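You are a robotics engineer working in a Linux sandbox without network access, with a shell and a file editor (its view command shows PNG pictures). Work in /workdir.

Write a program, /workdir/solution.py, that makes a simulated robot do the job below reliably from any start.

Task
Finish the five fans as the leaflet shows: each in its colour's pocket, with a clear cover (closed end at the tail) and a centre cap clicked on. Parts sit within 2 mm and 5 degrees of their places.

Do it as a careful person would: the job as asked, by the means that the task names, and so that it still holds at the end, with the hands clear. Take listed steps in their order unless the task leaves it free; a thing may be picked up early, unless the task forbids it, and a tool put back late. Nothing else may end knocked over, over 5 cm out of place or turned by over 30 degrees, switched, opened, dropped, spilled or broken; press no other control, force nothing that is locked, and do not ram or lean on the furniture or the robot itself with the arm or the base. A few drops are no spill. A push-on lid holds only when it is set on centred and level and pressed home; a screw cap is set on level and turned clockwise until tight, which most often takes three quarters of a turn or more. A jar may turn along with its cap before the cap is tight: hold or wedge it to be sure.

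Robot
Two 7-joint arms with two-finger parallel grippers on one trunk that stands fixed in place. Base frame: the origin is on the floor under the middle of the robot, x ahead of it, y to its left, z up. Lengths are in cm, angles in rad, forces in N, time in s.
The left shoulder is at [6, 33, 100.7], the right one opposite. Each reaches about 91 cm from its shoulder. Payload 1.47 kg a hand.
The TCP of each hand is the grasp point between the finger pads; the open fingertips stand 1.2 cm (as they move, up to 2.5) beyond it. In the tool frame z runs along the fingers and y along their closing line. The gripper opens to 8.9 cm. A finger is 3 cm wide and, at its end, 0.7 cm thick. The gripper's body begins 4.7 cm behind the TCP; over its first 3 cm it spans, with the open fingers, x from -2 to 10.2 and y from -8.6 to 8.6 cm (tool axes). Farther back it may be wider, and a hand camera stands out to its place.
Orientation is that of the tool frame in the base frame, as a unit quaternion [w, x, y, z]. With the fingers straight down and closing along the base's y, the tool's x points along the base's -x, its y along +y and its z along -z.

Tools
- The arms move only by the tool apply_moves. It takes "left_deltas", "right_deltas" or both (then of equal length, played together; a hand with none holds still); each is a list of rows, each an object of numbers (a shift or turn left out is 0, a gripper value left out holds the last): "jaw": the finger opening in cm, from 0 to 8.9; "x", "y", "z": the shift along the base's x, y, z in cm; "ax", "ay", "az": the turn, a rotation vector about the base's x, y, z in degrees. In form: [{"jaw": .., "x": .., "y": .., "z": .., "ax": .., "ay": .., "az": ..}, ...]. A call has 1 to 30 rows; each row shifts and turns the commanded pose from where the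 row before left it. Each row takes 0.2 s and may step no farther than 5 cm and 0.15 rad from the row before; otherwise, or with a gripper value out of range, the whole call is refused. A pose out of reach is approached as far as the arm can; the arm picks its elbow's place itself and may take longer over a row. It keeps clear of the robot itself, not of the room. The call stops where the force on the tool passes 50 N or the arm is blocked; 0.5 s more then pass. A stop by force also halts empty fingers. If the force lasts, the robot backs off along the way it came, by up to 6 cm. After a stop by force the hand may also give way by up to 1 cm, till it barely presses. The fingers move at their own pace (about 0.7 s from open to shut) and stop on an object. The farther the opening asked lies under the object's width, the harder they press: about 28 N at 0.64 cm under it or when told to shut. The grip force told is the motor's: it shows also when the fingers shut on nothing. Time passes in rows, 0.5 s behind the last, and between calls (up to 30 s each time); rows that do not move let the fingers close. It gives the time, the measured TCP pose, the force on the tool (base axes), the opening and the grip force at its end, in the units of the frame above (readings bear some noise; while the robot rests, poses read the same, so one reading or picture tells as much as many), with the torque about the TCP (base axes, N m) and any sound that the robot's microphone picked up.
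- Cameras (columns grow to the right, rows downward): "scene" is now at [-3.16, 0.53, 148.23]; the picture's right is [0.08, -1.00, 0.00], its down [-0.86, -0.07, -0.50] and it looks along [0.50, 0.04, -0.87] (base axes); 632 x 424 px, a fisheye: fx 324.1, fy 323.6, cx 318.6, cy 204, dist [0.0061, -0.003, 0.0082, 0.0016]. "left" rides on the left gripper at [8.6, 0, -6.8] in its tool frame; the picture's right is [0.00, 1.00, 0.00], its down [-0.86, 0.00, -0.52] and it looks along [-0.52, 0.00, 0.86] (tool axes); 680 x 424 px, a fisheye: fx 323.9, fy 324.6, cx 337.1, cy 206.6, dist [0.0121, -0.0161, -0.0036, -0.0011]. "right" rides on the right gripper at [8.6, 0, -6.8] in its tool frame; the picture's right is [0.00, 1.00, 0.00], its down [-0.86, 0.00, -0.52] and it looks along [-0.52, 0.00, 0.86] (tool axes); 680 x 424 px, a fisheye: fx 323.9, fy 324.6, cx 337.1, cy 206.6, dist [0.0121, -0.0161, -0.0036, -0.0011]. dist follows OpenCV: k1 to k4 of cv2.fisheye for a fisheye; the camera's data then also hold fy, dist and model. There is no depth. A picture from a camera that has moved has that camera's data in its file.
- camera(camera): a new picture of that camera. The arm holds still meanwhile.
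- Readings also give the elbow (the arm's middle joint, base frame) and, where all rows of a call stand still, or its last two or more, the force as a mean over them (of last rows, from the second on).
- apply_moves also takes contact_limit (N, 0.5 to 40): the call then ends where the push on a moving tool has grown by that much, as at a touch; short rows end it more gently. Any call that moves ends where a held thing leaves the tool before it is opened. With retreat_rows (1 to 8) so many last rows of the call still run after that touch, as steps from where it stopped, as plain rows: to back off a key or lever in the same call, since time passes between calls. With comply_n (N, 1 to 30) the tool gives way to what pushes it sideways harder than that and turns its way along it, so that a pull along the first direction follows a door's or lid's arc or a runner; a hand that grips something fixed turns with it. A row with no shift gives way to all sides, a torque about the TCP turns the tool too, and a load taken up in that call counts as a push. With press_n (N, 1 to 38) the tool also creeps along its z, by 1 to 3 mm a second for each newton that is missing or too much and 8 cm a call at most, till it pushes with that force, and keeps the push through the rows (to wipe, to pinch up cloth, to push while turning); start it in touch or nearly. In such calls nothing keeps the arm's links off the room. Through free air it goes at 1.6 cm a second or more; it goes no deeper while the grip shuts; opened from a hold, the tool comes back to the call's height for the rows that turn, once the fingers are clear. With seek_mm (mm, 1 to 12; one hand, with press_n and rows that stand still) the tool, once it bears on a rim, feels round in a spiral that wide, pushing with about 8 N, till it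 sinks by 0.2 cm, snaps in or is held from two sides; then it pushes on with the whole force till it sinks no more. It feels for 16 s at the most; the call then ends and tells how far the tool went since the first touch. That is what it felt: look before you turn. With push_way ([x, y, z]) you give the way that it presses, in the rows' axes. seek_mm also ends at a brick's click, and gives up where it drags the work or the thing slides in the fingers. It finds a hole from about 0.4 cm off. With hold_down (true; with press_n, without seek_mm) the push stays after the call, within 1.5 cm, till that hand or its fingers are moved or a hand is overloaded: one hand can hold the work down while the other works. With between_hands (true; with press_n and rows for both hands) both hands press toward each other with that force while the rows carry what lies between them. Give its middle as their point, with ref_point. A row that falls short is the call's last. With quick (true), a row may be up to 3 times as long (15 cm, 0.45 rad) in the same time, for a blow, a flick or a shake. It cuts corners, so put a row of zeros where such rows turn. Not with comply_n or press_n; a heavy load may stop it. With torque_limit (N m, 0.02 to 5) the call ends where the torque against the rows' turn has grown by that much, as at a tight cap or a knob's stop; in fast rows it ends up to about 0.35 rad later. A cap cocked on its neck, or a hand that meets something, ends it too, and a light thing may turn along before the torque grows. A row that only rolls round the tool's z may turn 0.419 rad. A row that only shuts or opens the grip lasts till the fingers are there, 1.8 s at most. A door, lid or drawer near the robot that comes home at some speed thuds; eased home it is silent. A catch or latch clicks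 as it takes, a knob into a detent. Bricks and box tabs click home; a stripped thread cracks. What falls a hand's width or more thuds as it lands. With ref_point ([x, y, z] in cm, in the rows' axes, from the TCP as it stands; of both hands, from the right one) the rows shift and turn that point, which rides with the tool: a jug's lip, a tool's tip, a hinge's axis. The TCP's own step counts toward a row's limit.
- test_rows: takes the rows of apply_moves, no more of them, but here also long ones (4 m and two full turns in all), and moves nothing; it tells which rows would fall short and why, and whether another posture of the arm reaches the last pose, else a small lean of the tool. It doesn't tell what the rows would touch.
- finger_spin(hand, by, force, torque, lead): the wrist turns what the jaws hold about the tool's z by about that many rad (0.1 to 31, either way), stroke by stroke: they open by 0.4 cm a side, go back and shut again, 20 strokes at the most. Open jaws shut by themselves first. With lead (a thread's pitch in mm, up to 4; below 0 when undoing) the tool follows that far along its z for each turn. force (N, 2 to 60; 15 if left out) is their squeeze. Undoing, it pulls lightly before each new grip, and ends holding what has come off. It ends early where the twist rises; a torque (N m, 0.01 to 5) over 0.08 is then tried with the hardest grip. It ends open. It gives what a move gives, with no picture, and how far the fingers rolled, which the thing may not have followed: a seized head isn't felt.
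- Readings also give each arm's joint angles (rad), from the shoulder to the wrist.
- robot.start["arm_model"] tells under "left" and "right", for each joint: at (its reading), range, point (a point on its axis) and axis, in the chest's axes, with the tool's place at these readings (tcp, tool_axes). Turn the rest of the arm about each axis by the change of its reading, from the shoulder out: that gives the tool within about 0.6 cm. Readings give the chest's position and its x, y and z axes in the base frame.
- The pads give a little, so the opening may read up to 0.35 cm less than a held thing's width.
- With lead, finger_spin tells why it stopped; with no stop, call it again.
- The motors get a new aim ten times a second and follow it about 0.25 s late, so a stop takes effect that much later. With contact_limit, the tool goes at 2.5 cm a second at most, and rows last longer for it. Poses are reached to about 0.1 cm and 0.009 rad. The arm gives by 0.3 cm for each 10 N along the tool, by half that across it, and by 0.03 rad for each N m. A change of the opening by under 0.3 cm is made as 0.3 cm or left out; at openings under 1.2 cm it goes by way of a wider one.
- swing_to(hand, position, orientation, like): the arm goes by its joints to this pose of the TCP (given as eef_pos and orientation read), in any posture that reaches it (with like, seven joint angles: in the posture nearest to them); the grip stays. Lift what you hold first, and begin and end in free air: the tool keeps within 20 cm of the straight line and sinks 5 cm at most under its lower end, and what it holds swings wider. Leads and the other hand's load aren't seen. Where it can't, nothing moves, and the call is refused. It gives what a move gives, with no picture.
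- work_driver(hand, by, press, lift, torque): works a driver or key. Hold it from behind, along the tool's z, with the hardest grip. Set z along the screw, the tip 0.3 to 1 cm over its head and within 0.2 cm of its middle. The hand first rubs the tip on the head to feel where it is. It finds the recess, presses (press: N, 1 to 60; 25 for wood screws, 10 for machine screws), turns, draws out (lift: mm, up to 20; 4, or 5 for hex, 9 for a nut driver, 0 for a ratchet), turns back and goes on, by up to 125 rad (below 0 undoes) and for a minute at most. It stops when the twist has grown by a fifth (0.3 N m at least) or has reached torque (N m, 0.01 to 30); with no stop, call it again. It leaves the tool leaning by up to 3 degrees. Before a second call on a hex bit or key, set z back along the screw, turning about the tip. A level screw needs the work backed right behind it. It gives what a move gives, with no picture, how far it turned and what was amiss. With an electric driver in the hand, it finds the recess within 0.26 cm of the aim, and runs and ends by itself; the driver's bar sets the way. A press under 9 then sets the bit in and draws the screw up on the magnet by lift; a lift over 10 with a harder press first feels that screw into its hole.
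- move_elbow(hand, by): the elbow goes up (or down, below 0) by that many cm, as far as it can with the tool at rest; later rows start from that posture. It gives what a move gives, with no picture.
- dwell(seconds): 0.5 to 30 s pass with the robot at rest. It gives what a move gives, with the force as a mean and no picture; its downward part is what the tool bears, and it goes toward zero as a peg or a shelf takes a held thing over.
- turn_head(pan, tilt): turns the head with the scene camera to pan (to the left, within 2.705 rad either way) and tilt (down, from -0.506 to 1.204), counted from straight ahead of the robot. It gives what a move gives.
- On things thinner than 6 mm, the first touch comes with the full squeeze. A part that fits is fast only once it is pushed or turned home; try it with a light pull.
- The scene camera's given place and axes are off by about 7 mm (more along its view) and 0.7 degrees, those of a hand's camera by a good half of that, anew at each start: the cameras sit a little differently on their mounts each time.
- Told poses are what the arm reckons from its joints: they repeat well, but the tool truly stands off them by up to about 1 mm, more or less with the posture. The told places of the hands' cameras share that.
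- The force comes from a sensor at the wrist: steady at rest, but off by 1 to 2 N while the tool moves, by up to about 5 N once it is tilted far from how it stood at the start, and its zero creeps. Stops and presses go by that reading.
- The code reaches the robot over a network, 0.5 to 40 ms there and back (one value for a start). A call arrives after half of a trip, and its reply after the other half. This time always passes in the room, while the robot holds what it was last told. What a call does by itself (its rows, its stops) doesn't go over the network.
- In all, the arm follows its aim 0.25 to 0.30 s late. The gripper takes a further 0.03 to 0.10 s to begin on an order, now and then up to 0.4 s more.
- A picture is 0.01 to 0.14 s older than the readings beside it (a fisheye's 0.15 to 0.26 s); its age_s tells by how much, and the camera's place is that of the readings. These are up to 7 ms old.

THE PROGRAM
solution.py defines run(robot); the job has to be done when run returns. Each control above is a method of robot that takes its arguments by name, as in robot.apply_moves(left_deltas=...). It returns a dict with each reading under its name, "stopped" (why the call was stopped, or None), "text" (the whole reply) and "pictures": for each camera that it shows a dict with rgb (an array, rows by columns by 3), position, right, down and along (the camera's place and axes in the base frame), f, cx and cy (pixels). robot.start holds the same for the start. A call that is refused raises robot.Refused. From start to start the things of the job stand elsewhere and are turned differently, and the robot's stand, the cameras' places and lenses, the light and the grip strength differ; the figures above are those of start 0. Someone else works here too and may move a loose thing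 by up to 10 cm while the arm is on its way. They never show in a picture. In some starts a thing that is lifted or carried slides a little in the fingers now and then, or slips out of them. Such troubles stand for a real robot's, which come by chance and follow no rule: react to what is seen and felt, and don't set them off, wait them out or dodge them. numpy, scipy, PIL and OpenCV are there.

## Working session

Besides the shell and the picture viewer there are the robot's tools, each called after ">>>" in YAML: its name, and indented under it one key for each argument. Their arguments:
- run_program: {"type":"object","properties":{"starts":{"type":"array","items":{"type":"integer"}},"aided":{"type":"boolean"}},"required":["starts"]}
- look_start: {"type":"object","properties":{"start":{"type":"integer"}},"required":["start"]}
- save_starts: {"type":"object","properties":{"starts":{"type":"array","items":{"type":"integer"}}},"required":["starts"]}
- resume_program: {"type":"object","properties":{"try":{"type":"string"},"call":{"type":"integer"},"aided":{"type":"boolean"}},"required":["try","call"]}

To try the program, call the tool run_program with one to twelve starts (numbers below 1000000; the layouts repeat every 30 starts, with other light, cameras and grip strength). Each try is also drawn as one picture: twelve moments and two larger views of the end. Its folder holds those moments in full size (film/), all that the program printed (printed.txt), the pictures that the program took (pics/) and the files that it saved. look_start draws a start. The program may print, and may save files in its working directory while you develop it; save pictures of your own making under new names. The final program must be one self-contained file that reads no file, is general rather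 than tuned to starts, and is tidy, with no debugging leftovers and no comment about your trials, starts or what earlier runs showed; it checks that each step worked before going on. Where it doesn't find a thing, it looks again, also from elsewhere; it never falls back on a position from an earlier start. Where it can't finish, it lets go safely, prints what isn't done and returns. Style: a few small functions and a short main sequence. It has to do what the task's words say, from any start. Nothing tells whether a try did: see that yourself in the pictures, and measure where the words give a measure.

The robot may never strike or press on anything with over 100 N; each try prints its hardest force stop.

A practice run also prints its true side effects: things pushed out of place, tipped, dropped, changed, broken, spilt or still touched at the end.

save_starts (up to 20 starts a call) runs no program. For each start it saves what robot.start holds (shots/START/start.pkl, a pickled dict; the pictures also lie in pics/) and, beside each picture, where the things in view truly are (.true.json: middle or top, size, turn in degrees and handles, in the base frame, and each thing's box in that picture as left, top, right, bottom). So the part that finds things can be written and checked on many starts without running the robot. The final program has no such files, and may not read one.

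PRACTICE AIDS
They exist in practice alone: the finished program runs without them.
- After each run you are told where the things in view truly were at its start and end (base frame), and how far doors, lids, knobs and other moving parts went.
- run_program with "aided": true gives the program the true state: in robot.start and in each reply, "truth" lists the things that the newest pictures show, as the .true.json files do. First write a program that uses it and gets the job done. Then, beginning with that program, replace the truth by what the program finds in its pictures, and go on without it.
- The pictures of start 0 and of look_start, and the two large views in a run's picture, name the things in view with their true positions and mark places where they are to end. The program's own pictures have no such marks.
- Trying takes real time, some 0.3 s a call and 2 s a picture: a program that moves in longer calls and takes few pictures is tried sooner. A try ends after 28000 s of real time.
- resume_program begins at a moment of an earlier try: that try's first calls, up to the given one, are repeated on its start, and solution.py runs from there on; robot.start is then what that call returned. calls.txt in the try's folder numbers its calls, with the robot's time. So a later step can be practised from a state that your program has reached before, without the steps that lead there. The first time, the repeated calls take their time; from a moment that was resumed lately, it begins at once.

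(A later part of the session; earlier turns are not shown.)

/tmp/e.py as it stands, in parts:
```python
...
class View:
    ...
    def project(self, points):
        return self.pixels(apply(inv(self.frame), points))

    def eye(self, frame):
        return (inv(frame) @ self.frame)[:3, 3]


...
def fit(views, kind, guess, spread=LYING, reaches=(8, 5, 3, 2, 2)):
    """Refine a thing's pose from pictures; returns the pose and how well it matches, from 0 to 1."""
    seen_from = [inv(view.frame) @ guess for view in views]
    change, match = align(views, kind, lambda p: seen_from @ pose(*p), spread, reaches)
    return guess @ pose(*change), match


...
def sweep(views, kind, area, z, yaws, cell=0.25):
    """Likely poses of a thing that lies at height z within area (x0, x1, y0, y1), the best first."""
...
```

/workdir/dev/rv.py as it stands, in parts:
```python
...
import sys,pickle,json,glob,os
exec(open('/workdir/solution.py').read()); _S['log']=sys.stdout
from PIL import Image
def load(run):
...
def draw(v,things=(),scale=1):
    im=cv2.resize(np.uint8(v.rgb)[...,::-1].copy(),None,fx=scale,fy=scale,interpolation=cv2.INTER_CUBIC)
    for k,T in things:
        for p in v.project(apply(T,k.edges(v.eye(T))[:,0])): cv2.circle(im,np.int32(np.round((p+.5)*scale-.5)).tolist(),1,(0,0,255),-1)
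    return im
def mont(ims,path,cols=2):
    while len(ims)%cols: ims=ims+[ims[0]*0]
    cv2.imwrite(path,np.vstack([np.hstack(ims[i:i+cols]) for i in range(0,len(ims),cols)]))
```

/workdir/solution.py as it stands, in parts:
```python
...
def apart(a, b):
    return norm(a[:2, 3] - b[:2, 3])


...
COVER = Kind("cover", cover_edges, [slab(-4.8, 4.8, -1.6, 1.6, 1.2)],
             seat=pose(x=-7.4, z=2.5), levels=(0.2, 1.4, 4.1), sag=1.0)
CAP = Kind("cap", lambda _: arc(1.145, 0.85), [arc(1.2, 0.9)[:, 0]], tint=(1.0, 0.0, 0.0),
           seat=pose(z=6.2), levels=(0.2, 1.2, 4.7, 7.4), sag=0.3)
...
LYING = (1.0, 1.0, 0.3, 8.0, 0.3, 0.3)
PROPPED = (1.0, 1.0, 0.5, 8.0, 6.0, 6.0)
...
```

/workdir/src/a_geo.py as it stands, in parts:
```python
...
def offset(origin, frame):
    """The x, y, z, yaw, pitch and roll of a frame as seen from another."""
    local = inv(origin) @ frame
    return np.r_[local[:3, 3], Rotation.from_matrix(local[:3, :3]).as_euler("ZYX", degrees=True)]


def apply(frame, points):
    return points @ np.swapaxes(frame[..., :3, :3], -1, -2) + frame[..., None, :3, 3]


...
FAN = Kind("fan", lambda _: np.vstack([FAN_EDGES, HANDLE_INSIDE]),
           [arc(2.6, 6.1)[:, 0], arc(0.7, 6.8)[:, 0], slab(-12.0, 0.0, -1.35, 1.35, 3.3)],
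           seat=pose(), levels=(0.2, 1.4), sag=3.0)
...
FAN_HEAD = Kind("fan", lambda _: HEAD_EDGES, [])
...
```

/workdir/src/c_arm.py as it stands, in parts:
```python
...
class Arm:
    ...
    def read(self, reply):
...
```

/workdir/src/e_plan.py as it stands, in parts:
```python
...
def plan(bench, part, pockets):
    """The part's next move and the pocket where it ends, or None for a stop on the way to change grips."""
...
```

>>> run_program:
  starts: [31,37,41,56,40,46,52,54]
  aided: true

```text
start 31: the program ran to its end; ended at 1108 s after 835 calls; force stops 0; side effects: none; picture: runs/023_start31/film.png
truly, at the start (base frame, cm): unfinished fan middle [84.7, 42.5, 77.4], turned -7.0 degrees; unfinished fan middle [52.9, 36.9, 77.4], turned -99.0 degrees; unfinished fan middle [71.2, 40.6, 77.4], turned -101.0 degrees; unfinished fan middle [56.2, 50.1, 77.4], turned -96.0 degrees; unfinished fan middle [71.6, 58.8, 77.4], turned -89.0 degrees; handle cover middle [35.5, -11.3, 74.6], turned -138.0 degrees; centre cap middle [39.8, -23.3, 74.4], turned -34.0 degrees; handle cover middle [62.7, -19.3, 75.0], turned 0.0 degrees; centre cap middle [52.8, -35.9, 74.4], turned -135.0 degrees; handle cover middle [68.7, -19.1, 75.0], turned 3.0 degrees; centre cap middle [69.2, -31.6, 74.4], turned 20.0 degrees; handle cover middle [74.6, -18.9, 75.0], turned -2.0 degrees; centre cap middle [75.0, -26.9, 74.8], turned -88.0 degrees; handle cover middle [80.6, -18.7, 75.0], turned 4.0 degrees; centre cap middle [80.9, -26.7, 74.8], turned -88.0 degrees
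truly, at the end (base frame, cm): 
Setback: the part slipped out of the fingers.
Setback: the cover does not lie down.
Setback: the part slipped out of the fingers.
Setback: the cap is not where it should be.
Setback: the cap is not where it should be.
Setback: no hand can fetch the cap at [63. -3.].
Setback: the cap does not go in.
Setback: the cap is not where it should be.
Setback: the cap is not where it should be.
Setback: the cap is not where it should be.
Setback: the cap is not where it should be.
Not finished: 2 caps are not in place.

start 37: the program ran to its end; ended at 995 s after 730 calls; force stops 0; side effects: none; picture: runs/023_start37/film.png
truly, at the start (base frame, cm): unfinished fan middle [92.4, 38.4, 77.4], turned -149.0 degrees; unfinished fan middle [55.4, 27.4, 77.4], turned -87.0 degrees; unfinished fan middle [76.2, 31.1, 77.4], turned -84.0 degrees; unfinished fan middle [55.4, 36.9, 77.4], turned -86.0 degrees; unfinished fan middle [59.2, 47.5, 77.4], turned 62.0 degrees; handle cover middle [54.3, -28.1, 75.0], turned 3.0 degrees; centre cap middle [54.3, -36.2, 74.8], turned -90.0 degrees; handle cover middle [60.3, -28.1, 75.0], turned -2.0 degrees; centre cap middle [47.4, -32.5, 74.4], turned 111.0 degrees; handle cover middle [66.3, -28.1, 75.0], turned 1.0 degrees; centre cap middle [66.3, -36.2, 74.8], turned -90.0 degrees; handle cover middle [72.3, -28.1, 75.0], turned -4.0 degrees; centre cap middle [58.8, -47.7, 74.4], turned -68.0 degrees; handle cover middle [90.1, -31.4, 74.6], turned -126.0 degrees; centre cap middle [79.8, -47.3, 74.4], turned 16.0 degrees
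truly, at the end (base frame, cm): unfinished fan middle [63.7, 17.0, 78.4], turned -90.0 degrees; unfinished fan middle [63.7, 9.5, 78.4], turned -90.0 degrees; unfinished fan middle [63.7, 2.0, 78.4], turned -90.0 degrees; unfinished fan middle [63.0, -5.7, 79.1], turned -91.0 degrees; unfinished fan middle [63.7, -12.9, 78.4], turned -90.0 degrees; handle cover middle [60.9, 17.0, 78.1], turned -90.0 degrees; centre cap middle [54.3, -36.2, 74.8], turned -90.0 degrees; handle cover middle [60.9, 9.5, 78.1], turned -90.0 degrees; centre cap middle [47.1, -32.9, 74.4], turned 107.0 degrees; handle cover middle [60.9, 2.0, 78.1], turned -90.0 degrees; centre cap middle [66.3, -36.2, 74.8], turned -90.0 degrees; handle cover middle [42.3, -5.8, 74.6], turned -90.0 degrees; centre cap middle [58.8, -47.7, 74.4], turned -68.0 degrees; handle cover middle [90.1, -31.4, 74.6], turned -126.0 degrees; centre cap middle [79.8, -47.3, 74.4], turned 16.0 degrees; guard badge middle [61.3, 66.0, 74.5], turned -90.0 degrees
Setback: the part slipped out of the fingers.
Setback: no hand can fetch the fan at [95. 34.].
Setback: the fan is not where it should be.
Setback: the cover does not lie down.
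Setback: the part slipped out of the fingers.
Setback: the cover is not where it should be.
Setback: the cover does not go in.
Setback: the cover is not where it should be.
Setback: the cover is not where it should be.
Setback: the cover is not where it should be.
Setback: the fan is not where it should be.
Setback: the fan is not where it should be.
Not finished: 2 covers are not in place.

start 41: the program ran to its end; ended at 916 s after 666 calls; force stops 0; side effects: none; picture: runs/023_start41/film.png
truly, at the start (base frame, cm): unfinished fan middle [83.4, 38.2, 77.4], turned 101.0 degrees; unfinished fan middle [50.1, 27.6, 77.4], turned -91.0 degrees; unfinished fan middle [76.4, 28.5, 77.4], turned -96.0 degrees; unfinished fan middle [56.1, 35.8, 77.4], turned -91.0 degrees; unfinished fan middle [54.8, 50.9, 77.4], turned 176.0 degrees; handle cover middle [56.7, -27.9, 75.0], turned 2.0 degrees; centre cap middle [52.1, -43.7, 74.4], turned -6.0 degrees; handle cover middle [62.7, -28.0, 75.0], turned -3.0 degrees; centre cap middle [74.7, -46.2, 74.4], turned -69.0 degrees; handle cover middle [68.7, -28.1, 75.0], turned 0.0 degrees; centre cap middle [68.6, -36.2, 74.8], turned -91.0 degrees; handle cover middle [74.7, -28.2, 75.0], turned -5.0 degrees; centre cap middle [73.3, -37.4, 74.8], turned 15.0 degrees; handle cover middle [80.7, -28.3, 75.0], turned 1.0 degrees; centre cap middle [92.0, -23.1, 74.4], turned 24.0 degrees; flat parts tray middle [68.7, -30.2, 74.4], turned -91.0 degrees
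truly, at the end (base frame, cm): unfinished fan middle [63.7, 17.0, 78.4], turned -89.0 degrees; unfinished fan middle [63.7, 9.5, 78.4], turned -89.0 degrees; unfinished fan middle [63.7, 2.0, 78.4], turned -90.0 degrees; unfinished fan middle [63.6, -5.5, 78.4], turned -90.0 degrees; unfinished fan middle [63.7, -13.0, 78.4], turned -90.0 degrees; handle cover middle [60.9, 17.0, 78.1], turned -89.0 degrees; centre cap middle [68.4, 17.1, 81.7], turned 50.0 degrees; handle cover middle [60.9, 9.5, 78.1], turned -89.0 degrees; centre cap middle [68.3, -5.5, 81.7], turned -72.0 degrees; handle cover middle [60.9, 2.0, 78.1], turned -90.0 degrees; centre cap middle [68.4, 9.6, 81.7], turned -25.0 degrees; handle cover middle [60.9, -5.5, 78.1], turned -90.0 degrees; handle cover middle [60.9, -13.0, 78.1], turned -90.0 degrees; centre cap middle [68.4, -13.0, 81.7], turned 2.0 degrees; guard badge middle [61.3, 66.0, 74.5], turned -90.0 degrees; rechargeable cell middle [56.4, 76.5, 75.8], turned 180.0 degrees
Setback: the part slipped out of the fingers.
Setback: the part slipped out of the fingers.
Setback: the fingers did not close on the cover.

start 56: the program ran to its end; ended at 921 s after 674 calls; force stops 0; side effects: none; picture: runs/023_start56/film.png
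truly, at the start (base frame, cm): unfinished fan middle [88.0, 27.3, 77.4], turned 173.0 degrees; unfinished fan middle [48.2, 16.7, 77.4], turned -78.0 degrees; unfinished fan middle [72.0, 20.7, 77.4], turned -92.0 degrees; unfinished fan middle [48.9, 26.0, 77.4], turned -92.0 degrees; unfinished fan middle [72.6, 37.9, 77.4], turned -15.0 degrees; handle cover middle [40.9, -35.3, 74.6], turned 13.0 degrees; centre cap middle [39.1, -47.2, 74.4], turned 160.0 degrees; handle cover middle [52.4, -39.4, 75.0], turned 156.0 degrees; centre cap middle [51.5, -54.9, 74.4], turned 176.0 degrees; handle cover middle [61.3, -38.1, 75.0], turned 1.0 degrees; centre cap middle [62.2, -46.9, 74.8], turned -171.0 degrees; handle cover middle [67.3, -38.1, 75.0], turned -4.0 degrees; centre cap middle [67.3, -46.2, 74.8], turned -90.0 degrees; handle cover middle [73.3, -38.1, 75.0], turned 2.0 degrees; centre cap middle [63.7, -55.9, 74.4], turned -59.0 degrees; flat parts tray middle [61.3, -40.2, 74.4], turned -90.0 degrees
truly, at the end (base frame, cm): unfinished fan middle [58.7, 7.0, 78.4], turned -90.0 degrees; unfinished fan middle [58.7, -0.5, 78.4], turned -90.0 degrees; unfinished fan middle [58.7, -8.0, 78.4], turned -90.0 degrees; unfinished fan middle [58.7, -15.5, 78.4], turned -90.0 degrees; unfinished fan middle [58.7, -23.0, 78.4], turned -90.0 degrees; handle cover middle [55.9, 7.0, 78.1], turned -90.0 degrees; handle cover middle [55.9, -0.5, 78.1], turned -90.0 degrees; centre cap middle [63.4, -0.5, 81.7], turned 176.0 degrees; handle cover middle [55.9, -8.0, 78.1], turned -90.0 degrees; centre cap middle [63.4, -8.0, 81.7], turned -116.0 degrees; handle cover middle [55.9, -15.5, 78.1], turned -90.0 degrees; centre cap middle [63.4, -23.0, 81.7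], turned -50.0 degrees; handle cover middle [55.9, -23.0, 78.1], turned -90.0 degrees; centre cap middle [63.4, -15.5, 81.7], turned -58.0 degrees; rechargeable cell middle [51.4, 66.5, 75.8], turned 180.0 degrees; guard badge middle [56.3, 56.0, 74.5], turned -90.0 degrees
Setback: the part slipped out of the fingers.
Setback: the part slipped out of the fingers.
Setback: the cover is not where it should be.
Setback: the part slipped out of the fingers.

start 40: the program ran to its end; ended at 1217 s after 952 calls; force stops 0; side effects: none; picture: runs/023_start40/film.png
truly, at the start (base frame, cm): unfinished fan middle [91.0, 38.1, 77.4], turned 172.0 degrees; unfinished fan middle [59.1, 22.8, 77.4], turned -94.0 degrees; unfinished fan middle [81.5, 24.4, 77.4], turned -103.0 degrees; unfinished fan middle [57.3, 31.1, 77.4], turned -101.0 degrees; unfinished fan middle [64.9, 44.9, 77.4], turned -117.0 degrees; handle cover middle [54.3, -33.1, 75.0], turned 3.0 degrees; centre cap middle [41.9, -37.5, 74.4], turned -76.0 degrees; handle cover middle [60.3, -33.1, 75.0], turned -2.0 degrees; centre cap middle [58.6, -49.3, 74.4], turned -36.0 degrees; handle cover middle [66.3, -33.1, 75.0], turned 1.0 degrees; centre cap middle [69.5, -42.7, 74.8], turned 53.0 degrees; handle cover middle [72.3, -33.1, 75.0], turned -4.0 degrees; centre cap middle [65.4, -51.1, 74.4], turned 101.0 degrees; handle cover middle [78.3, -33.1, 75.0], turned 2.0 degrees; centre cap middle [83.3, -45.1, 74.4], turned -145.0 degrees
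truly, at the end (base frame, cm): 
Setback: the fan is not where it should be.
Setback: the part slipped out of the fingers.
Setback: the part slipped out of the fingers.
Setback: the part slipped out of the fingers.
Setback: the part slipped out of the fingers.
Setback: no hand can fetch the cap at [ 70. -11.].
Setback: the cap does not go in.
Setback: the cap is not where it should be.
Setback: the cap is not where it should be.
Setback: the cap is not where it should be.
Setback: no hand can fetch the cap at [ 68. -18.].
Not finished: 1 caps are not in place.

start 46: the program ran to its end; ended at 925 s after 680 calls; force stops 0; side effects: none; picture: runs/023_start46/film.png
truly, at the start (base frame, cm): unfinished fan middle [86.9, 38.2, 77.4], turned 118.0 degrees; unfinished fan middle [54.3, 28.3, 77.4], turned -68.0 degrees; unfinished fan middle [71.6, 27.7, 77.4], turned -89.0 degrees; unfinished fan middle [49.6, 42.3, 77.4], turned 89.0 degrees; unfinished fan middle [77.9, 50.8, 77.4], turned 92.0 degrees; handle cover middle [54.3, -28.1, 75.0], turned 3.0 degrees; centre cap middle [51.1, -44.0, 74.4], turned -131.0 degrees; handle cover middle [59.9, -33.3, 75.0], turned -1.0 degrees; centre cap middle [59.7, -49.3, 74.4], turned 101.0 degrees; handle cover middle [66.3, -28.1, 75.0], turned 1.0 degrees; centre cap middle [67.4, -44.4, 74.4], turned -147.0 degrees; handle cover middle [72.3, -28.1, 75.0], turned -4.0 degrees; centre cap middle [70.5, -49.4, 74.4], turned -126.0 degrees; handle cover middle [78.3, -28.1, 75.0], turned 2.0 degrees; centre cap middle [92.5, -30.5, 74.4], turned 109.0 degrees; flat parts tray middle [66.3, -30.2, 74.4], turned -90.0 degrees
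truly, at the end (base frame, cm): unfinished fan middle [63.7, 17.0, 78.4], turned -90.0 degrees; unfinished fan middle [63.5, 9.5, 78.4], turned -90.0 degrees; unfinished fan middle [63.7, 2.0, 78.4], turned -90.0 degrees; unfinished fan middle [63.7, -5.5, 78.4], turned -90.0 degrees; unfinished fan middle [63.7, -13.0, 78.4], turned -90.0 degrees; handle cover middle [60.9, 17.0, 78.1], turned -90.0 degrees; handle cover middle [60.8, 9.4, 78.1], turned -90.0 degrees; handle cover middle [60.9, 2.0, 78.1], turned -90.0 degrees; centre cap middle [68.4, 2.1, 81.7], turned -127.0 degrees; handle cover middle [60.9, -5.5, 78.1], turned -90.0 degrees; centre cap middle [68.4, -5.4, 81.7], turned -125.0 degrees; handle cover middle [60.9, -13.0, 78.1], turned -90.0 degrees; centre cap middle [68.4, -12.9, 81.7], turned 99.0 degrees; guard badge middle [61.3, 66.0, 74.5], turned -90.0 degrees; rechargeable cell middle [56.4, 76.5, 75.8], turned 180.0 degrees; cell rest middle [58.8, 76.5, 74.9], turned -90.0 degrees
Setback: the part slipped out of the fingers.
Setback: the part slipped out of the fingers.

start 52: the program ran to its end; ended at 761 s after 575 calls; force stops 0; side effects: none; picture: runs/023_start52/film.png
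truly, at the start (base frame, cm): unfinished fan middle [78.5, 36.4, 77.4], turned 97.0 degrees; unfinished fan middle [56.0, 27.4, 77.4], turned -92.0 degrees; unfinished fan middle [77.5, 28.2, 77.4], turned -93.0 degrees; unfinished fan middle [51.5, 36.0, 77.4], turned -99.0 degrees; unfinished fan middle [58.9, 44.8, 77.4], turned 83.0 degrees; handle cover middle [54.9, -28.6, 75.0], turned 3.0 degrees; centre cap middle [36.0, -23.6, 74.4], turned -134.0 degrees; handle cover middle [60.9, -28.6, 75.0], turned -2.0 degrees; centre cap middle [61.3, -38.3, 74.8], turned -84.0 degrees; handle cover middle [66.9, -28.6, 75.0], turned 1.0 degrees; centre cap middle [56.4, -43.3, 74.4], turned -73.0 degrees; handle cover middle [72.9, -28.6, 75.0], turned -4.0 degrees; centre cap middle [66.2, -44.9, 74.4], turned 44.0 degrees; handle cover middle [78.6, -29.6, 75.0], turned -178.0 degrees; centre cap middle [74.8, -37.6, 74.8], turned 123.0 degrees; flat parts tray middle [66.9, -30.6, 74.4], turned -90.0 degrees
truly, at the end (base frame, cm): unfinished fan middle [63.7, 17.0, 78.4], turned -90.0 degrees; unfinished fan middle [63.6, 9.5, 78.4], turned -90.0 degrees; unfinished fan middle [63.7, 2.0, 78.4], turned -90.0 degrees; unfinished fan middle [63.7, -5.5, 78.4], turned -89.0 degrees; unfinished fan middle [63.6, -13.0, 78.4], turned -90.0 degrees; handle cover middle [60.9, 17.0, 78.1], turned -90.0 degrees; centre cap middle [68.4, 17.0, 81.7], turned -134.0 degrees; handle cover middle [60.8, 9.5, 78.1], turned -90.0 degrees; handle cover middle [60.9, 2.0, 78.1], turned -90.0 degrees; handle cover middle [60.9, -5.5, 78.1], turned -89.0 degrees; centre cap middle [68.4, -5.4, 81.7], turned 47.0 degrees; handle cover middle [60.8, -13.0, 78.1], turned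 -90.0 degrees; centre cap middle [68.3, -13.0, 81.7], turned -178.0 degrees; push button middle [54.8, 66.0, 74.4], turned -90.0 degrees; guard badge middle [61.3, 66.0, 74.5], turned -90.0 degrees; rechargeable cell middle [56.4, 76.5, 75.8], turned 180.0 degrees

start 54: the program ran to its end; ended at 2039 s after 1108 calls; force stops 0; side effects: none; picture: runs/023_start54/film.png
truly, at the start (base frame, cm): unfinished fan middle [73.6, 40.9, 77.4], turned -92.0 degrees; unfinished fan middle [54.1, 32.8, 77.4], turned -94.0 degrees; unfinished fan middle [71.9, 33.0, 77.4], turned -93.0 degrees; unfinished fan middle [52.8, 40.3, 77.4], turned -93.0 degrees; unfinished fan middle [74.6, 51.6, 77.4], turned -68.0 degrees; handle cover middle [41.0, -8.8, 74.6], turned -23.0 degrees; centre cap middle [37.9, -20.7, 74.4], turned 135.0 degrees; handle cover middle [48.9, -25.3, 75.0], turned 1.0 degrees; centre cap middle [55.3, -31.2, 74.8], turned -90.0 degrees; handle cover middle [61.3, -23.1, 75.0], turned 1.0 degrees; centre cap middle [47.1, -37.9, 74.4], turned 116.0 degrees; handle cover middle [67.3, -23.1, 75.0], turned -4.0 degrees; centre cap middle [70.2, -31.1, 74.8], turned 61.0 degrees; handle cover middle [73.3, -23.1, 75.0], turned 2.0 degrees; centre cap middle [83.2, -35.7, 74.4], turned -62.0 degrees; flat parts tray middle [61.3, -25.2, 74.4], turned -90.0 degrees
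truly, at the end (base frame, cm): unfinished fan middle [60.4, 39.1, 77.4], turned -90.0 degrees; unfinished fan middle [56.4, 15.5, 77.1], turned -115.0 degrees; unfinished fan middle [58.5, 6.9, 78.4], turned -90.0 degrees; unfinished fan middle [58.7, -0.5, 78.4], turned -90.0 degrees; unfinished fan middle [74.6, 51.6, 77.4], turned -68.0 degrees; handle cover middle [41.0, -8.8, 74.6], turned -23.0 degrees; centre cap middle [37.9, -20.7, 74.4], turned 135.0 degrees; handle cover middle [48.9, -25.3, 75.0], turned 1.0 degrees; centre cap middle [55.3, -31.2, 74.8], turned -90.0 degrees; handle cover middle [61.3, -23.1, 75.0], turned 1.0 degrees; centre cap middle [47.1, -37.9, 74.4], turned 116.0 degrees; handle cover middle [67.3, -23.1, 75.0], turned -4.0 degrees; centre cap middle [70.2, -31.1, 74.8], turned 61.0 degrees; handle cover middle [73.3, -23.1, 75.0], turned 2.0 degrees; centre cap middle [83.2, -35.7, 74.4], turned -62.0 degrees; guard badge middle [56.3, 71.0, 74.5], turned -90.0 degrees
Setback: the fan does not go into its pocket.
Setback: the fan does not go into its pocket.
Setback: the fan does not go into its pocket.
Setback: the fan does not go into its pocket.
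Setback: the fan does not go into its pocket.
Setback: the fan does not go into its pocket.
Setback: the fan does not go into its pocket.
Setback: the fan does not go into its pocket.
Setback: the fan does not go into its pocket.
Not finished: 3 fans are not in place.
```

```bash
cd /workdir; cat > dev/slips.py <<'EOF'
import sys,re,glob
for f in sorted(sum([glob.glob(f'/workdir/runs/{a}*/notes.txt') for a in sys.argv[1:]],[])):
    L=open(f).read().split('\n'); closed=plan=None
    for i,l in enumerate(L):
        if ' PLAN ' in l: plan=l
        if ' closed ' in l: closed=l
        if 'SETBACK the part slipped' in l:
            c0,t0=map(int,re.match(r'\[(\d+) (\d+)',closed).groups()); c1,t1=map(int,re.match(r'\[(\d+) (\d+)',l).groups())
            kind=plan.split()[3]; nxt=[]
            for m in L[i+1:]:
                if ' PLAN ' in m or 'SETBACK' in m: break
                if 'ODD' in m: nxt.append(m.split('] ',1)[1][:90])
                if 'found' in m and kind in m: nxt.append(' '.join(m.split()[3:8]))
            print(f.split('/')[-2],kind,'call',c1,'dt',t1-t0,'jaw',closed.split()[3],'from',re.search(r'\[[^\]]*\] ->',plan[12:]).group(0)[:16],'|',' ; '.join(nxt)[:200])
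EOF
python3 dev/slips.py 019 021 023
```

```text
019_start7 cover call 590 dt 1 jaw 3.25 from [47.35, 25.96, 7 | ODD [('cover', [52.4, 22.7, 75.1], -92.0, 19)] ; 0.88 cover [52.51, 22.49, 74.56,
021_start31 cover call 465 dt 1 jaw 3.51 from [80.55, -18.58,  | 0.89 cover [79.94, -18.19, 74.36,
021_start41 fan call 105 dt 2 jaw 2.69 from [54.83, 27.63, 7 | 0.88 fan [56.11, 25.29, 73.98,
021_start56 cover call 287 dt 6 jaw 3.24 from [52.39, -39.51,  | 0.99 cover [41.42, -18.73, 74.01,
021_start56 cover call 317 dt 3 jaw 3.24 from [41.46, -18.75,  | 0.98 cover [40.77, -1.16, 74.0,
023_start31 cover call 410 dt 1 jaw 3.33 from [80.56, -18.51,  | 0.90 cover [80.07, -18.2, 74.42,
023_start31 cap call 615 dt 7 jaw 2.39 from [74.9, -26.89, 7 | 0.92 cap [43.53, 4.19, 74.07, ; 0.79 cap [68.99, -4.2, 74.42,
023_start37 fan call 93 dt 7 jaw 2.67 from [55.1, 49.6, 74. | 0.85 fan [48.5, 2.98, 74.05,
023_start37 cover call 490 dt 4 jaw 3.23 from [72.29, -28.11,  | ODD [('cover', [47.1, -27.1, 75.1], -171.0, 174)] ; 0.87 cover [60.7, -13.48, 78.08, ; 0.85 cover [57.3, -9.49, 78.07,
023_start40 fan call 204 dt 12 jaw 2.68 from [86.12, 23.37, 7 | ODD [('d fan', [62.2, -2.5, 79.1], -94.0, 14)] ; 0.93 fan [66.61, -3.77, 75.51,
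023_start40 cap call 597 dt 3 jaw 2.40 from [69.4, -42.84, 7 | 1.00 cap [60.55, -31.43, 74.4,
023_start40 cap call 621 dt 3 jaw 2.40 from [60.55, -31.43,  | 1.00 cap [56.96, -31.55, 74.36,
023_start40 cap call 646 dt 6 jaw 2.36 from [56.96, -31.55,  | ODD [('e cap', [50.3, -7.4, 74.5], 162.0, 180)] ; 1.00 cap [69.89, -18.48, 78.93, ; 1.00 cap [69.86, -10.72, 78.94,
023_start41 fan call 117 dt 2 jaw 2.69 from [54.85, 27.6, 73 | 0.91 fan [54.48, 27.43, 73.98,
023_start41 cover call 379 dt 9 jaw 3.23 from [74.64, -28.08,  | 0.98 cover [45.53, -6.6, 73.98,
023_start46 fan call 190 dt 4 jaw 2.67 from [76.34, 27.82, 7 | 0.90 fan [70.89, 28.31, 74.0,
023_start46 cover call 464 dt 3 jaw 3.25 from [42.13, -21.87,  | 0.99 cover [48.62, -18.69, 74.01,
023_start56 fan call 206 dt 2 jaw 5.21 from [87.39, 22.6, 73 | 0.91 fan [87.36, 21.59, 73.98,
023_start56 fan call 231 dt 1 jaw 5.13 from [87.36, 21.59, 7 | 0.94 fan [87.14, 20.9, 73.97,
023_start56 cap call 602 dt 7 jaw 2.35 from [63.7, -55.89, 7 | 1.00 cap [43.05, -34.55, 74.02,
```

```bash
cd /workdir && grep -v "hue\|down\|closed" runs/023_start54/notes.txt | cut -c1-175 | sed -n '2,3p;20,52p'
```

```text
[23 27] calibrated 6 [0.09, 0.11, -0.33, -0.04, 0.17, -0.12] [63.35, 6.98, 75.02, 0.13] [0.02, -0.02, -0.02, 0.07, 0.02, -0.09, 0.03] 0.92
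[43 48] calibrated 6 [-0.23, -0.01, -0.09, -0.3, 0.19, -0.45] [63.33, 6.99, 75.03, 0.03] [-0.03, 0.01, 0.01, 0.03, 0.12, -0.01, -0.1] 0.96
[121 145] found 0.80 fan [79.05, 53.38, 74.04, 22.0, -0.03, 0.05] true [-0.09, 0.01, -0.04, 0.0]
[121 145] found 0.77 fan [78.4, 40.72, 74.0, -2.43, -0.2, 0.0] true [-0.1, 0.02, -0.0, 0.43]
[141 171] found 1.00 cover [48.91, -25.32, 74.42, 91.51, 0.0, -0.02] true [0.02, 0.01, -0.02, -0.51]
[141 171] found 1.00 cover [73.32, -23.15, 74.46, 92.07, -0.03, 0.02] true [0.05, 0.02, -0.06, -0.07]
[141 171] found 1.00 cap [83.28, -35.71, 74.07, -0.05, 0.0, -0.0] true [-0.08, 0.01, -0.12]
[141 171] found 1.00 cap [70.23, -31.17, 74.48, -0.05, 0.0, -0.0] true [-0.03, 0.07, -0.13]
[141 171] found 0.99 cap [47.12, -37.96, 74.02, 0.02, 0.0, -0.01] true [-0.02, 0.06, -0.07]
[141 171] PLAN fan 3 left [57.58, 40.14, 73.96, -2.81] -> [63.33, -0.51, 75.03, 0.03] [-5.72, 0.0, 3.77, 0.0, -10.0, -0.0]
[146 183] refit 0.94 fan [-0.02, -0.05, -0.01, 0.37, -0.01, -0.01] true [-0.06, -0.04, 0.05, -0.56]
[149 188] refit 0.82 fan [-0.04, -0.03, 0.01, -0.02, 0.04, 0.01] true [-0.02, -0.0, 0.04, -0.54]
[157 196] ODD [('d fan', [53.6, 25.3, 76.7], -62.0, 88)]
[157 196] refit 0.86 fan [0.0, 0.0, 0.01, 0.38, 0.29, -0.01] true [0.1, 0.06, 0.1, -0.38]
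[157 196] refit 0.68 fixture [-0.04, -0.04, -0.01, 0.04, 0.01, 0.02] 
[159 204] fan at [0.03, -0.03, -0.04, -0.15, 0.17, 0.0]
[163 207] refit 0.80 fan [0.07, -0.03, -0.07, -0.29, -0.0, -0.08] true [0.04, 0.08, 0.05, 0.21]
[163 207] PLACED fan 3
[203 259] found 0.81 fan [79.06, 53.37, 74.06, 21.98, -0.08, 0.05] true [-0.1, 0.03, -0.06, 0.02]
[203 259] found 0.79 fan [78.4, 40.71, 74.03, -2.36, -0.18, 0.03] true [-0.1, 0.02, -0.03, 0.36]
[223 287] found 1.00 cover [73.33, -23.14, 74.44, 92.1, -0.06, 0.03] true [0.04, 0.03, -0.04, -0.1]
[223 287] found 0.99 cover [48.91, -25.31, 74.43, 91.58, -0.11, -0.02] true [0.01, 0.01, -0.03, -0.58]
[223 287] found 1.00 cap [70.23, -31.17, 74.44, -0.02, 0.0, 0.0] true [-0.03, 0.07, -0.09]
[223 287] found 1.00 cap [83.28, -35.71, 74.04, -0.04, -0.0, 0.0] true [-0.08, 0.01, -0.09]
[223 287] found 0.98 cap [47.12, -37.96, 74.02, 0.01, 0.0, 0.01] true [-0.02, 0.06, -0.07]
[223 287] PLAN fan 2 left [76.7, 32.72, 74.03, -2.94] -> [63.33, 6.99, 75.03, 0.03] [-5.72, 0.0, 3.77, 0.0, -10.0, -0.0]
[228 300] refit 0.95 fan [-0.09, -0.03, -0.05, 0.28, 0.01, 0.0] true [-0.02, 0.05, 0.02, -0.34]
[231 304] refit 0.73 fan [-0.01, -0.0, -0.02, -0.04, 0.03, 0.01] true [-0.01, 0.06, 0.05, -0.3]
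[241 315] ODD [('d fan', [55.3, 25.3, 76.7], -85.0, 88)]
[241 315] refit 0.83 fan [-0.07, -0.02, -0.07, 0.26, 0.86, -0.01] true [0.13, 0.02, 0.08, -0.14] tilt 1
[241 315] refit 0.56 fixture [-0.01, -0.02, -0.0, 0.05, 0.01, 0.01] 
[243 323] fan at [0.01, -0.03, -0.06, 0.03, 0.06, -0.24]
[247 326] refit 0.81 fan [0.04, 0.01, -0.1, 0.05, -0.1, 0.09] true [-0.05, 0.02, 0.08, -0.14]
[247 326] PLACED fan 2
[288 377] found 0.78 fan [78.38, 40.72, 74.03, -2.35, -0.18, 0.01] true [-0.08, 0.01, -0.03, 0.35]
```

```bash
cd /workdir && grep "found.* fan" runs/023_start54/notes.txt | head -4 | cut -c1-120; cat > /tmp/a.py <<'EOF'
exec(open('dev/rv.py').read())
V,F=load('023_start54'); c0=min(c for c,tag,k,T,g in F if k=='fan'); cs=[c for c in V.calls if c<=c0][-6:]; vs=[V[c] for c in cs]
for v in vs: v.frame=v.fix@v.frame
seen={}
for v in vs:
    for k,T,t in map(_tpose,v.truth):
        if k is FAN: seen[tuple(t['centre'])]=T
for T in seen.values():
    P,m=fit(vs,FAN,T); print(offset(np.eye(4),T)[:4],offset(T,P),round(m,2),np.array([fit([v],FAN,T)[1] for v in vs]), fit(vs,FAN_HEAD,T)[1])
area=[23,97,24,63]
print([offset(np.eye(4),g)[[0,1,3]].round().tolist() for g in sweep(vs,FAN,area,74.2,np.arange(0,360,4))[:12]])
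T=min(seen.values(),key=lambda T:norm(T[:2,3]-(58.8,32.5))); ims=[]
for v in (vs[0],vs[1],vs[2],vs[3]):
    P,m=fit(vs,FAN,T); im=draw(v,[(FAN,P)],2); c=np.int32(v.project(apply(P,np.array([[-4.,0,4]])))[0]*2)
    im=cv2.copyMakeBorder(im,300,300,300,300,0); ims.append(im[c[1]+110:c[1]+490,c[0]+150:c[0]+450])
mont(ims,'v/a.png',4)
EOF
python3 /tmp/a.py
```

```text
[82 96] found 0.82 fan [79.04, 53.37, 74.05, 22.06, -0.06, 0.03] true [-0.08, 0.02, -0.05, -0.06]
[82 96] found 0.79 fan [78.38, 40.71, 74.03, -2.45, -0.19, 0.0] true [-0.09, 0.02, -0.03, 0.45]
[82 96] found 0.74 fan [57.58, 40.14, 73.96, -2.81, -0.17, 0.1] true [-0.08, -0.09, 0.04, -0.19]
[82 96] found 0.73 fan [76.7, 32.72, 74.03, -2.94, -0.26, -0.02] true [-0.11, 0.02, -0.03, -0.06]
[78.3  40.74 74.   -2.  ] [ 0.09 -0.02  0.03 -0.45 -0.19  0.  ] 0.78 [0.47 0.   0.   0.96 0.93 0.93] 0.9292929292929293
[58.79 32.47 74.   -4.  ] [ 0.09  0.04 -0.06 -0.15 -0.15  0.02] 0.69 [0.76 0.75 0.87 0.   0.   0.7 ] 0.8313253012048193
[76.59 32.75 74.   -3.  ] [ 0.11 -0.02  0.02  0.06 -0.26 -0.02] 0.73 [0.61 0.   0.   0.98 0.78 0.74] 0.8798076923076923
[57.49 40.05 74.   -3.  ] [ 0.08  0.09 -0.04  0.19 -0.17  0.1 ] 0.74 [0.8  0.91 0.99 0.94 0.67 0.71] 0.8326359832635983
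[78.96 53.36 74.   22.  ] [ 0.08 -0.02  0.05  0.07 -0.06  0.03] 0.82 [0.09 0.   0.   0.84 0.89 0.84] 0.96875
[[79.0, 53.0, 20.0], [78.0, 41.0, -4.0], [77.0, 33.0, -4.0], [58.0, 40.0, -4.0], [79.0, 53.0, 112.0], [58.0, 40.0, 144.0], [78.0, 41.0, 112.0], [78.0, 41.0, 88.0], [79.0, 53.0, 84.0], [59.0, 32.0, -4.0], [79.0, 53.0, -172.0], [79.0, 53.0, -96.0]]
```

View /workdir/v/a.png

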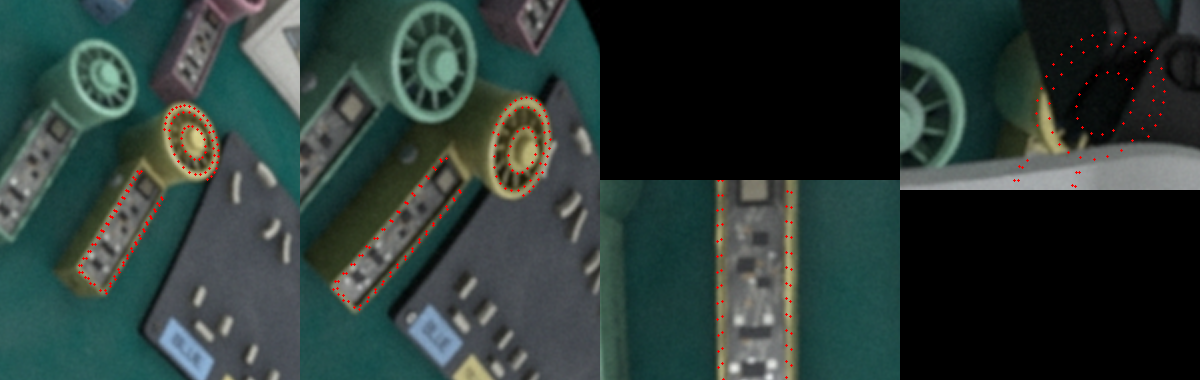

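```bash
cd /workdir && echo 31; grep -A22 "^\[615 " runs/023_start31/notes.txt | grep -v "hue\|down\|closed" | cut -c1-150 | head -14; grep -B7 "does not lie down" runs/023_start31/notes.txt | cut -c1-150;  echo 37; grep -B6 "does not lie down" runs/023_start37/notes.txt | cut -c1-150; grep -B3 -A3 "no hand" runs/023_start37/notes.txt | cut -c1-170; echo 41;  grep -B5 "did not close" runs/023_start41/notes.txt | cut -c1-170; echo 56;  grep -B4 "cover is not where" runs/023_start56/notes.txt | cut -c1-170; grep -h "level" runs/023*/notes.txt | awk '{printf "%s ",$4}'; echo; grep -h "press" runs/023*/notes.txt | awk '{print $4,$5}' | sort | uniq -c | tr '\n' ';'; grep -h "missed\|way of home" runs/023*/notes.txt | cut -c1-100 | head
```

```text
31
[615 825]    >> unlike [0.68, 0.65, -0.06, 1.47, -0.08, 0.88, 0.68] [0.75, 0.48, -0.04, 1.81, -0.16, 0.72, 0.84]
[615 825]    >> swing_to stopped (right hand): the held thing left the tool; the commanded pose is now the measured one []
[615 825] SETBACK the part slipped out of the fingers
[629 842] found 0.92 cap [43.53, 4.19, 74.07, 0.15, 0.03, 0.0] 
[629 842] found 0.79 cap [68.99, -4.2, 74.42, 0.04, -7.26, -1.47] 
[629 842] PLAN cap 3 right [43.53, 4.19, 74.07, 0.15] -> [63.25, 4.52, 81.2, -0.12] [-0.34, 0.0, 2.97, 0.0, -10.0, -0.0]
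[636 853] refit 0.50 cap [0.08, 0.18, 0.01, 0.0, 0.0, -0.0] 
[639 856] refit 0.38 cap [0.0, 0.02, 0.01, 0.0, -0.0, 0.0] 
[639 856] SETBACK the cap is not where it should be
[653 874] PLAN cap 3 left [68.99, -4.2, 74.42, 0.04] -> [63.25, 4.52, 81.2, -0.12] [0.0, 0.0, 2.75, 0.0, 0.0, -0.0]
[658 880] refit 0.12 cap [0.62, 0.1, -0.01, -0.0, -0.0, 0.0] 
[658 880] SETBACK the cap is not where it should be
[694 924] found 0.93 cap [63.31, -3.15, 80.5, 0.04, -0.01, -0.01] 
[694 924] SETBACK no hand can fetch the cap at [63. -3.]
[437 583] refit 0.65 cover [-0.02, -0.02, 0.04, -0.19, -0.0, -0.0] true [-0.02, 0.02, -0.02, -0.04]
[438 584] down -0.01
[439 585] closed 3.25 0.03 0.01
[452 601] refit 0.85 cover [-0.06, 0.03, -0.01, -0.23, 0.02, -0.0] true [0.04, -0.04, -0.44, 0.26] tilt 1
[452 601] refit 0.97 fan [-0.03, -0.09, -0.09, 0.0, 0.0, 0.0] true [0.09, -0.02, 0.1, -0.88]
[454 606] lower [0, 0] 0.17 [0.16, -0.04, 0.38, -0.09, -0.22, -0.06]
[455 608] level 0.51 [-0.16, -0.04, 0.6, -0.08, 2.83, 0.1]
[455 608] SETBACK the cover does not lie down
37
[370 532] lower [0, 0] 0.34 [0.07, 0.03, 0.59, 0.09, -0.58, 0.05]
[373 536] lower [0.0, 0.1] 0.36 [0.07, -0.02, 0.61, 0.09, -0.23, 0.04]
[376 541] lower [0, 0] 0.33 [0.08, 0.01, 0.58, -0.03, -0.11, 0.04]
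[379 546] lower [0.0, -0.1] 0.32 [0.1, 0.05, 0.56, -0.14, 0.12, 0.03]
[382 551] lower [0, 0] 0.27 [0.11, -0.0, 0.51, -0.14, 0.12, 0.03]
[383 554] level 0.52 [-0.26, -0.07, 0.6, 0.43, 1.59, 0.0]
[383 554] SETBACK the cover does not lie down
[204 282] fan at [-0.11, -0.28, -0.22, -1.13, 2.37, 0.43]
[208 286] refit 0.88 fan [0.07, -0.19, -0.08, -0.83, -0.15, 0.41] true [-0.01, 0.21, 0.02, -0.1]
[208 286] PLACED fan 2
[208 286] SETBACK no hand can fetch the fan at [95. 34.]
[221 299] found 0.95 fan [94.96, 34.18, 73.97, -58.52, -0.11, 0.02] true [-0.23, -0.03, 0.03, -0.48]
[221 299] hue [0.0, 0.58, 0.43, 0.29, 0.26]
[221 299] PLAN fan None left [94.96, 34.18, 73.97, -58.52] -> [70.04, 34.01, 74.0, -0.04] [-8.13, -0.36, 3.79, 30.0, -50.0, -0.0]
41
[440 618] down 0.10
[442 619] refit 0.97 cover [-0.01, -0.01, -0.01, 0.0, -0.02, 0.01] true [0.02, -0.05, 0.04, -0.02]
[443 620] down 0.00
[444 623]    >> apply_moves stopped in row 1 (right hand): the held thing left the tool; the commanded pose is now the measured one []
[444 623] closed 2.30 0.01 -0.00
[444 623] SETBACK the fingers did not close on the cover
56
[445 616] PLAN cover 4 right [73.26, -38.08, 74.45, 91.88] -> [55.88, -23.03, 77.5, -0.06] [-0.39, 0.0, 2.99, 0.0, -10.0, -0.0]
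[449 622] refit 0.88 cover [-0.07, -0.04, -0.03, -0.07, -0.08, 0.0] true [0.05, 0.0, -0.02, 0.18]
[450 624] down -0.02
[452 625] refit 0.29 cover [-0.16, -0.06, 0.01, 1.68, 0.01, 0.01] true [2.23, 8.45, -0.03, 11.5]
[452 625] SETBACK the cover is not where it should be
0.08 0.24 0.10 0.06 0.51 0.12 0.05 0.52 0.14 0.10 0.27 0.16 0.18 0.24 0.08 0.31 0.18 0.16 0.23 0.16 0.13 0.31 0.10 0.14 0.10 0.19 0.12 -0.08 0.13 0.13 0.14 0.28 0.01 0.12 0.04 
     49 15 False;     11 15 True;     16 22 False;     33 22 True;     16 30 True;[462 618] by way of home [2.09, 0.36, -1.31, 2.77, 0.38, -0.09, 0.47]
[765 1012] by way of home [0.55, 0.48, -0.06, 1.69, -0.08, 0.82, 0.56]
[268 382] by way of home [0.36, 0.35, -0.03, 1.91, -0.12, 0.71, 0.39]
[726 955] by way of home [0.29, 0.49, -0.03, 1.69, -0.04, 0.8, 0.29]
```

```bash
cd /workdir && cat > /tmp/a.py <<'EOF'
exec(open('dev/rv.py').read())
def crop(v,p,r):
    c=v.project(np.array([p]))[0]; s=r*324/norm(v.frame[:3,3]-p)
    M=np.array([[s/90,0,c[0]-s],[0,s/90,c[1]-s]]); return cv2.warpAffine(np.uint8(np.clip(v.rgb*1.2,0,255))[...,::-1].copy(),M,(180,180),flags=cv2.INTER_CUBIC|cv2.WARP_INVERSE_MAP)
ims=[]
V,F=load('023_start31'); cs=[c for c in V.calls if 615<c<=639]; ims+=[crop(V[c],np.array([43.53,4.19,74.5]),2.5) for c in cs[:5]]
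V,F=load('023_start40'); cs=[c for c in V.calls if 646<c][:3]; ims+=[crop(V[c],np.array([50.3,-7.4,74.5]),2.5) for c in cs[:2]]
V,F=load('023_start37'); cs=[c for c in V.calls if 490<c][:3]; ims+=[crop(V[c],np.array([47.1,-27.1,75]),6) for c in cs]
V,F=load('023_start40'); cs=[c for c in V.calls if 597<c][:5]; ims+=[crop(V[c],np.array([60.55,-31.43,74.9]),2.5) for c in cs[1:]]
mont(ims,'v/a.png',7)
EOF
python3 /tmp/a.py
```

```text
(no output)
```

View /workdir/v/a.png

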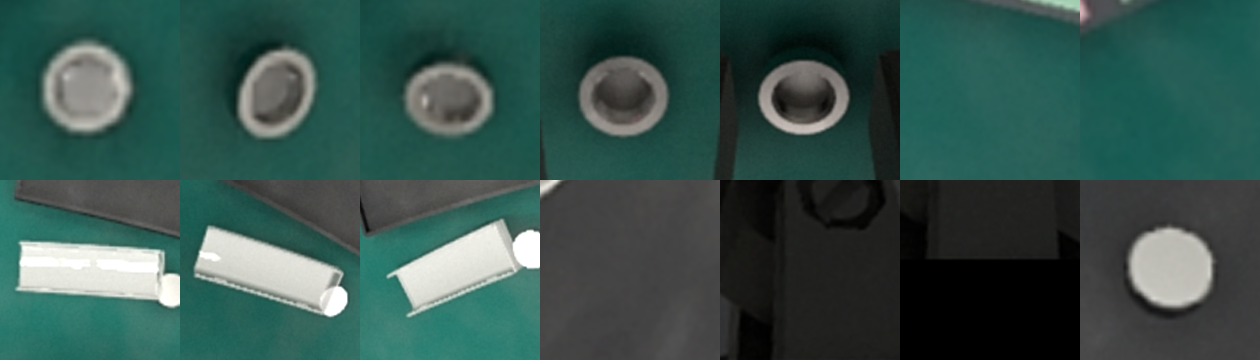

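```bash
cd /workdir && cat > dev/t9.py <<'EOF'
src=open('/workdir/solution.py').read()
exec(open('dev/rv.py').read().replace("open('/workdir/solution.py').read()","src.replace('change) < 1.0)','change) < TOL)')"))
out={}
for run in sys.argv[1:]:
    V,F=load(run)
    for kinds,first in(((FAN,),'fan'),((COVER,CAP),'cover')):
        c0=min(c for c,tag,k,T,g in F if k==first); vs=[V[c] for c in V.calls if c<=c0][-6:]
        for v in vs: v.frame=v.fix@v.frame
        for kind in kinds:
            seen={}
            for v in vs:
                for k,T,t in map(_tpose,v.truth):
                    if k is kind: seen[tuple(t['centre'])]=T
            seen=[T for T in seen.values() if T[1,3]<62]
            if not seen: continue
            m=np.mean([T[:2,3] for T in seen],0); area=[28,98,m[1]-20,m[1]+20]
            gs=sweep(vs,kind,area,74.2,{FAN: np.arange(0, 360, 4), COVER: np.arange(0, 180, 6), CAP: [0]}[kind])[:16]
            for TOL in(1.0,1.6):
                for T in seen: out.setdefault((kind.name,TOL,1),[]).append(fit(vs,kind,T)[1])
                for g in gs:
                    P,mm=max([fit(vs,kind,g,s) for s in(LYING,PROPPED)],key=lambda r:r[1])
                    if not any(apart(P,T)<1.5 and (kind is not FAN or P[:3,0]@T[:3,0]>.95) for T in seen): out.setdefault((kind.name,TOL,0),[]).append(mm)
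for k in sorted(out): a=np.sort(out[k]); print(k,len(a),a[:6] if k[2] else a[::-1][:8])
EOF
(timeout 550 python3 dev/t9.py 023_start54 023_start37 023_start31 > /tmp/p1.txt 2>&1 & timeout 550 python3 dev/t9.py 023_start40 023_start46 023_start52 > /tmp/p2.txt 2>&1; wait; paste /tmp/p1.txt /tmp/p2.txt)
```

```text
('cap', 1.0, 0) 33 [0.47 0.46 0.45 0.4  0.38 0.37 0.36 0.36]	('cap', 1.0, 0) 33 [0.52 0.45 0.39 0.39 0.39 0.38 0.36 0.36]
('cap', 1.0, 1) 15 [0.99 1.   1.   1.   1.   1.  ]	('cap', 1.0, 1) 15 [0.99 1.   1.   1.   1.   1.  ]
('cap', 1.6, 0) 33 [0.55 0.51 0.5  0.48 0.46 0.46 0.46 0.46]	('cap', 1.6, 0) 33 [0.59 0.55 0.54 0.48 0.47 0.45 0.45 0.44]
('cap', 1.6, 1) 15 [1. 1. 1. 1. 1. 1.]	('cap', 1.6, 1) 15 [1. 1. 1. 1. 1. 1.]
('cover', 1.0, 0) 33 [0.74 0.69 0.67 0.67 0.66 0.66 0.64 0.63]	('cover', 1.0, 0) 33 [0.65 0.64 0.59 0.59 0.59 0.59 0.59 0.59]
('cover', 1.0, 1) 15 [0.84 0.91 0.96 0.97 0.98 0.99]	('cover', 1.0, 1) 15 [0.89 0.9  0.91 0.95 0.95 0.99]
('cover', 1.6, 0) 33 [0.77 0.74 0.74 0.73 0.72 0.69 0.69 0.67]	('cover', 1.6, 0) 33 [0.69 0.69 0.68 0.68 0.67 0.67 0.67 0.66]
('cover', 1.6, 1) 15 [0.95 0.98 1.   1.   1.   1.  ]	('cover', 1.6, 1) 15 [0.91 0.97 1.   1.   1.   1.  ]
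('fan', 1.0, 0) 33 [0.56 0.55 0.53 0.52 0.52 0.52 0.51 0.51]	('fan', 1.0, 0) 32 [0.62 0.56 0.55 0.55 0.55 0.54 0.54 0.54]
('fan', 1.0, 1) 15 [0.69 0.73 0.74 0.75 0.78 0.8 ]	('fan', 1.0, 1) 15 [0.8  0.86 0.87 0.88 0.88 0.89]
('fan', 1.6, 0) 33 [0.64 0.6  0.59 0.57 0.57 0.57 0.56 0.56]	('fan', 1.6, 0) 32 [0.68 0.66 0.64 0.59 0.59 0.59 0.58 0.58]
('fan', 1.6, 1) 15 [0.84 0.86 0.88 0.91 0.92 0.93]	('fan', 1.6, 1) 15 [0.93 0.95 0.95 0.95 0.95 0.96]
```

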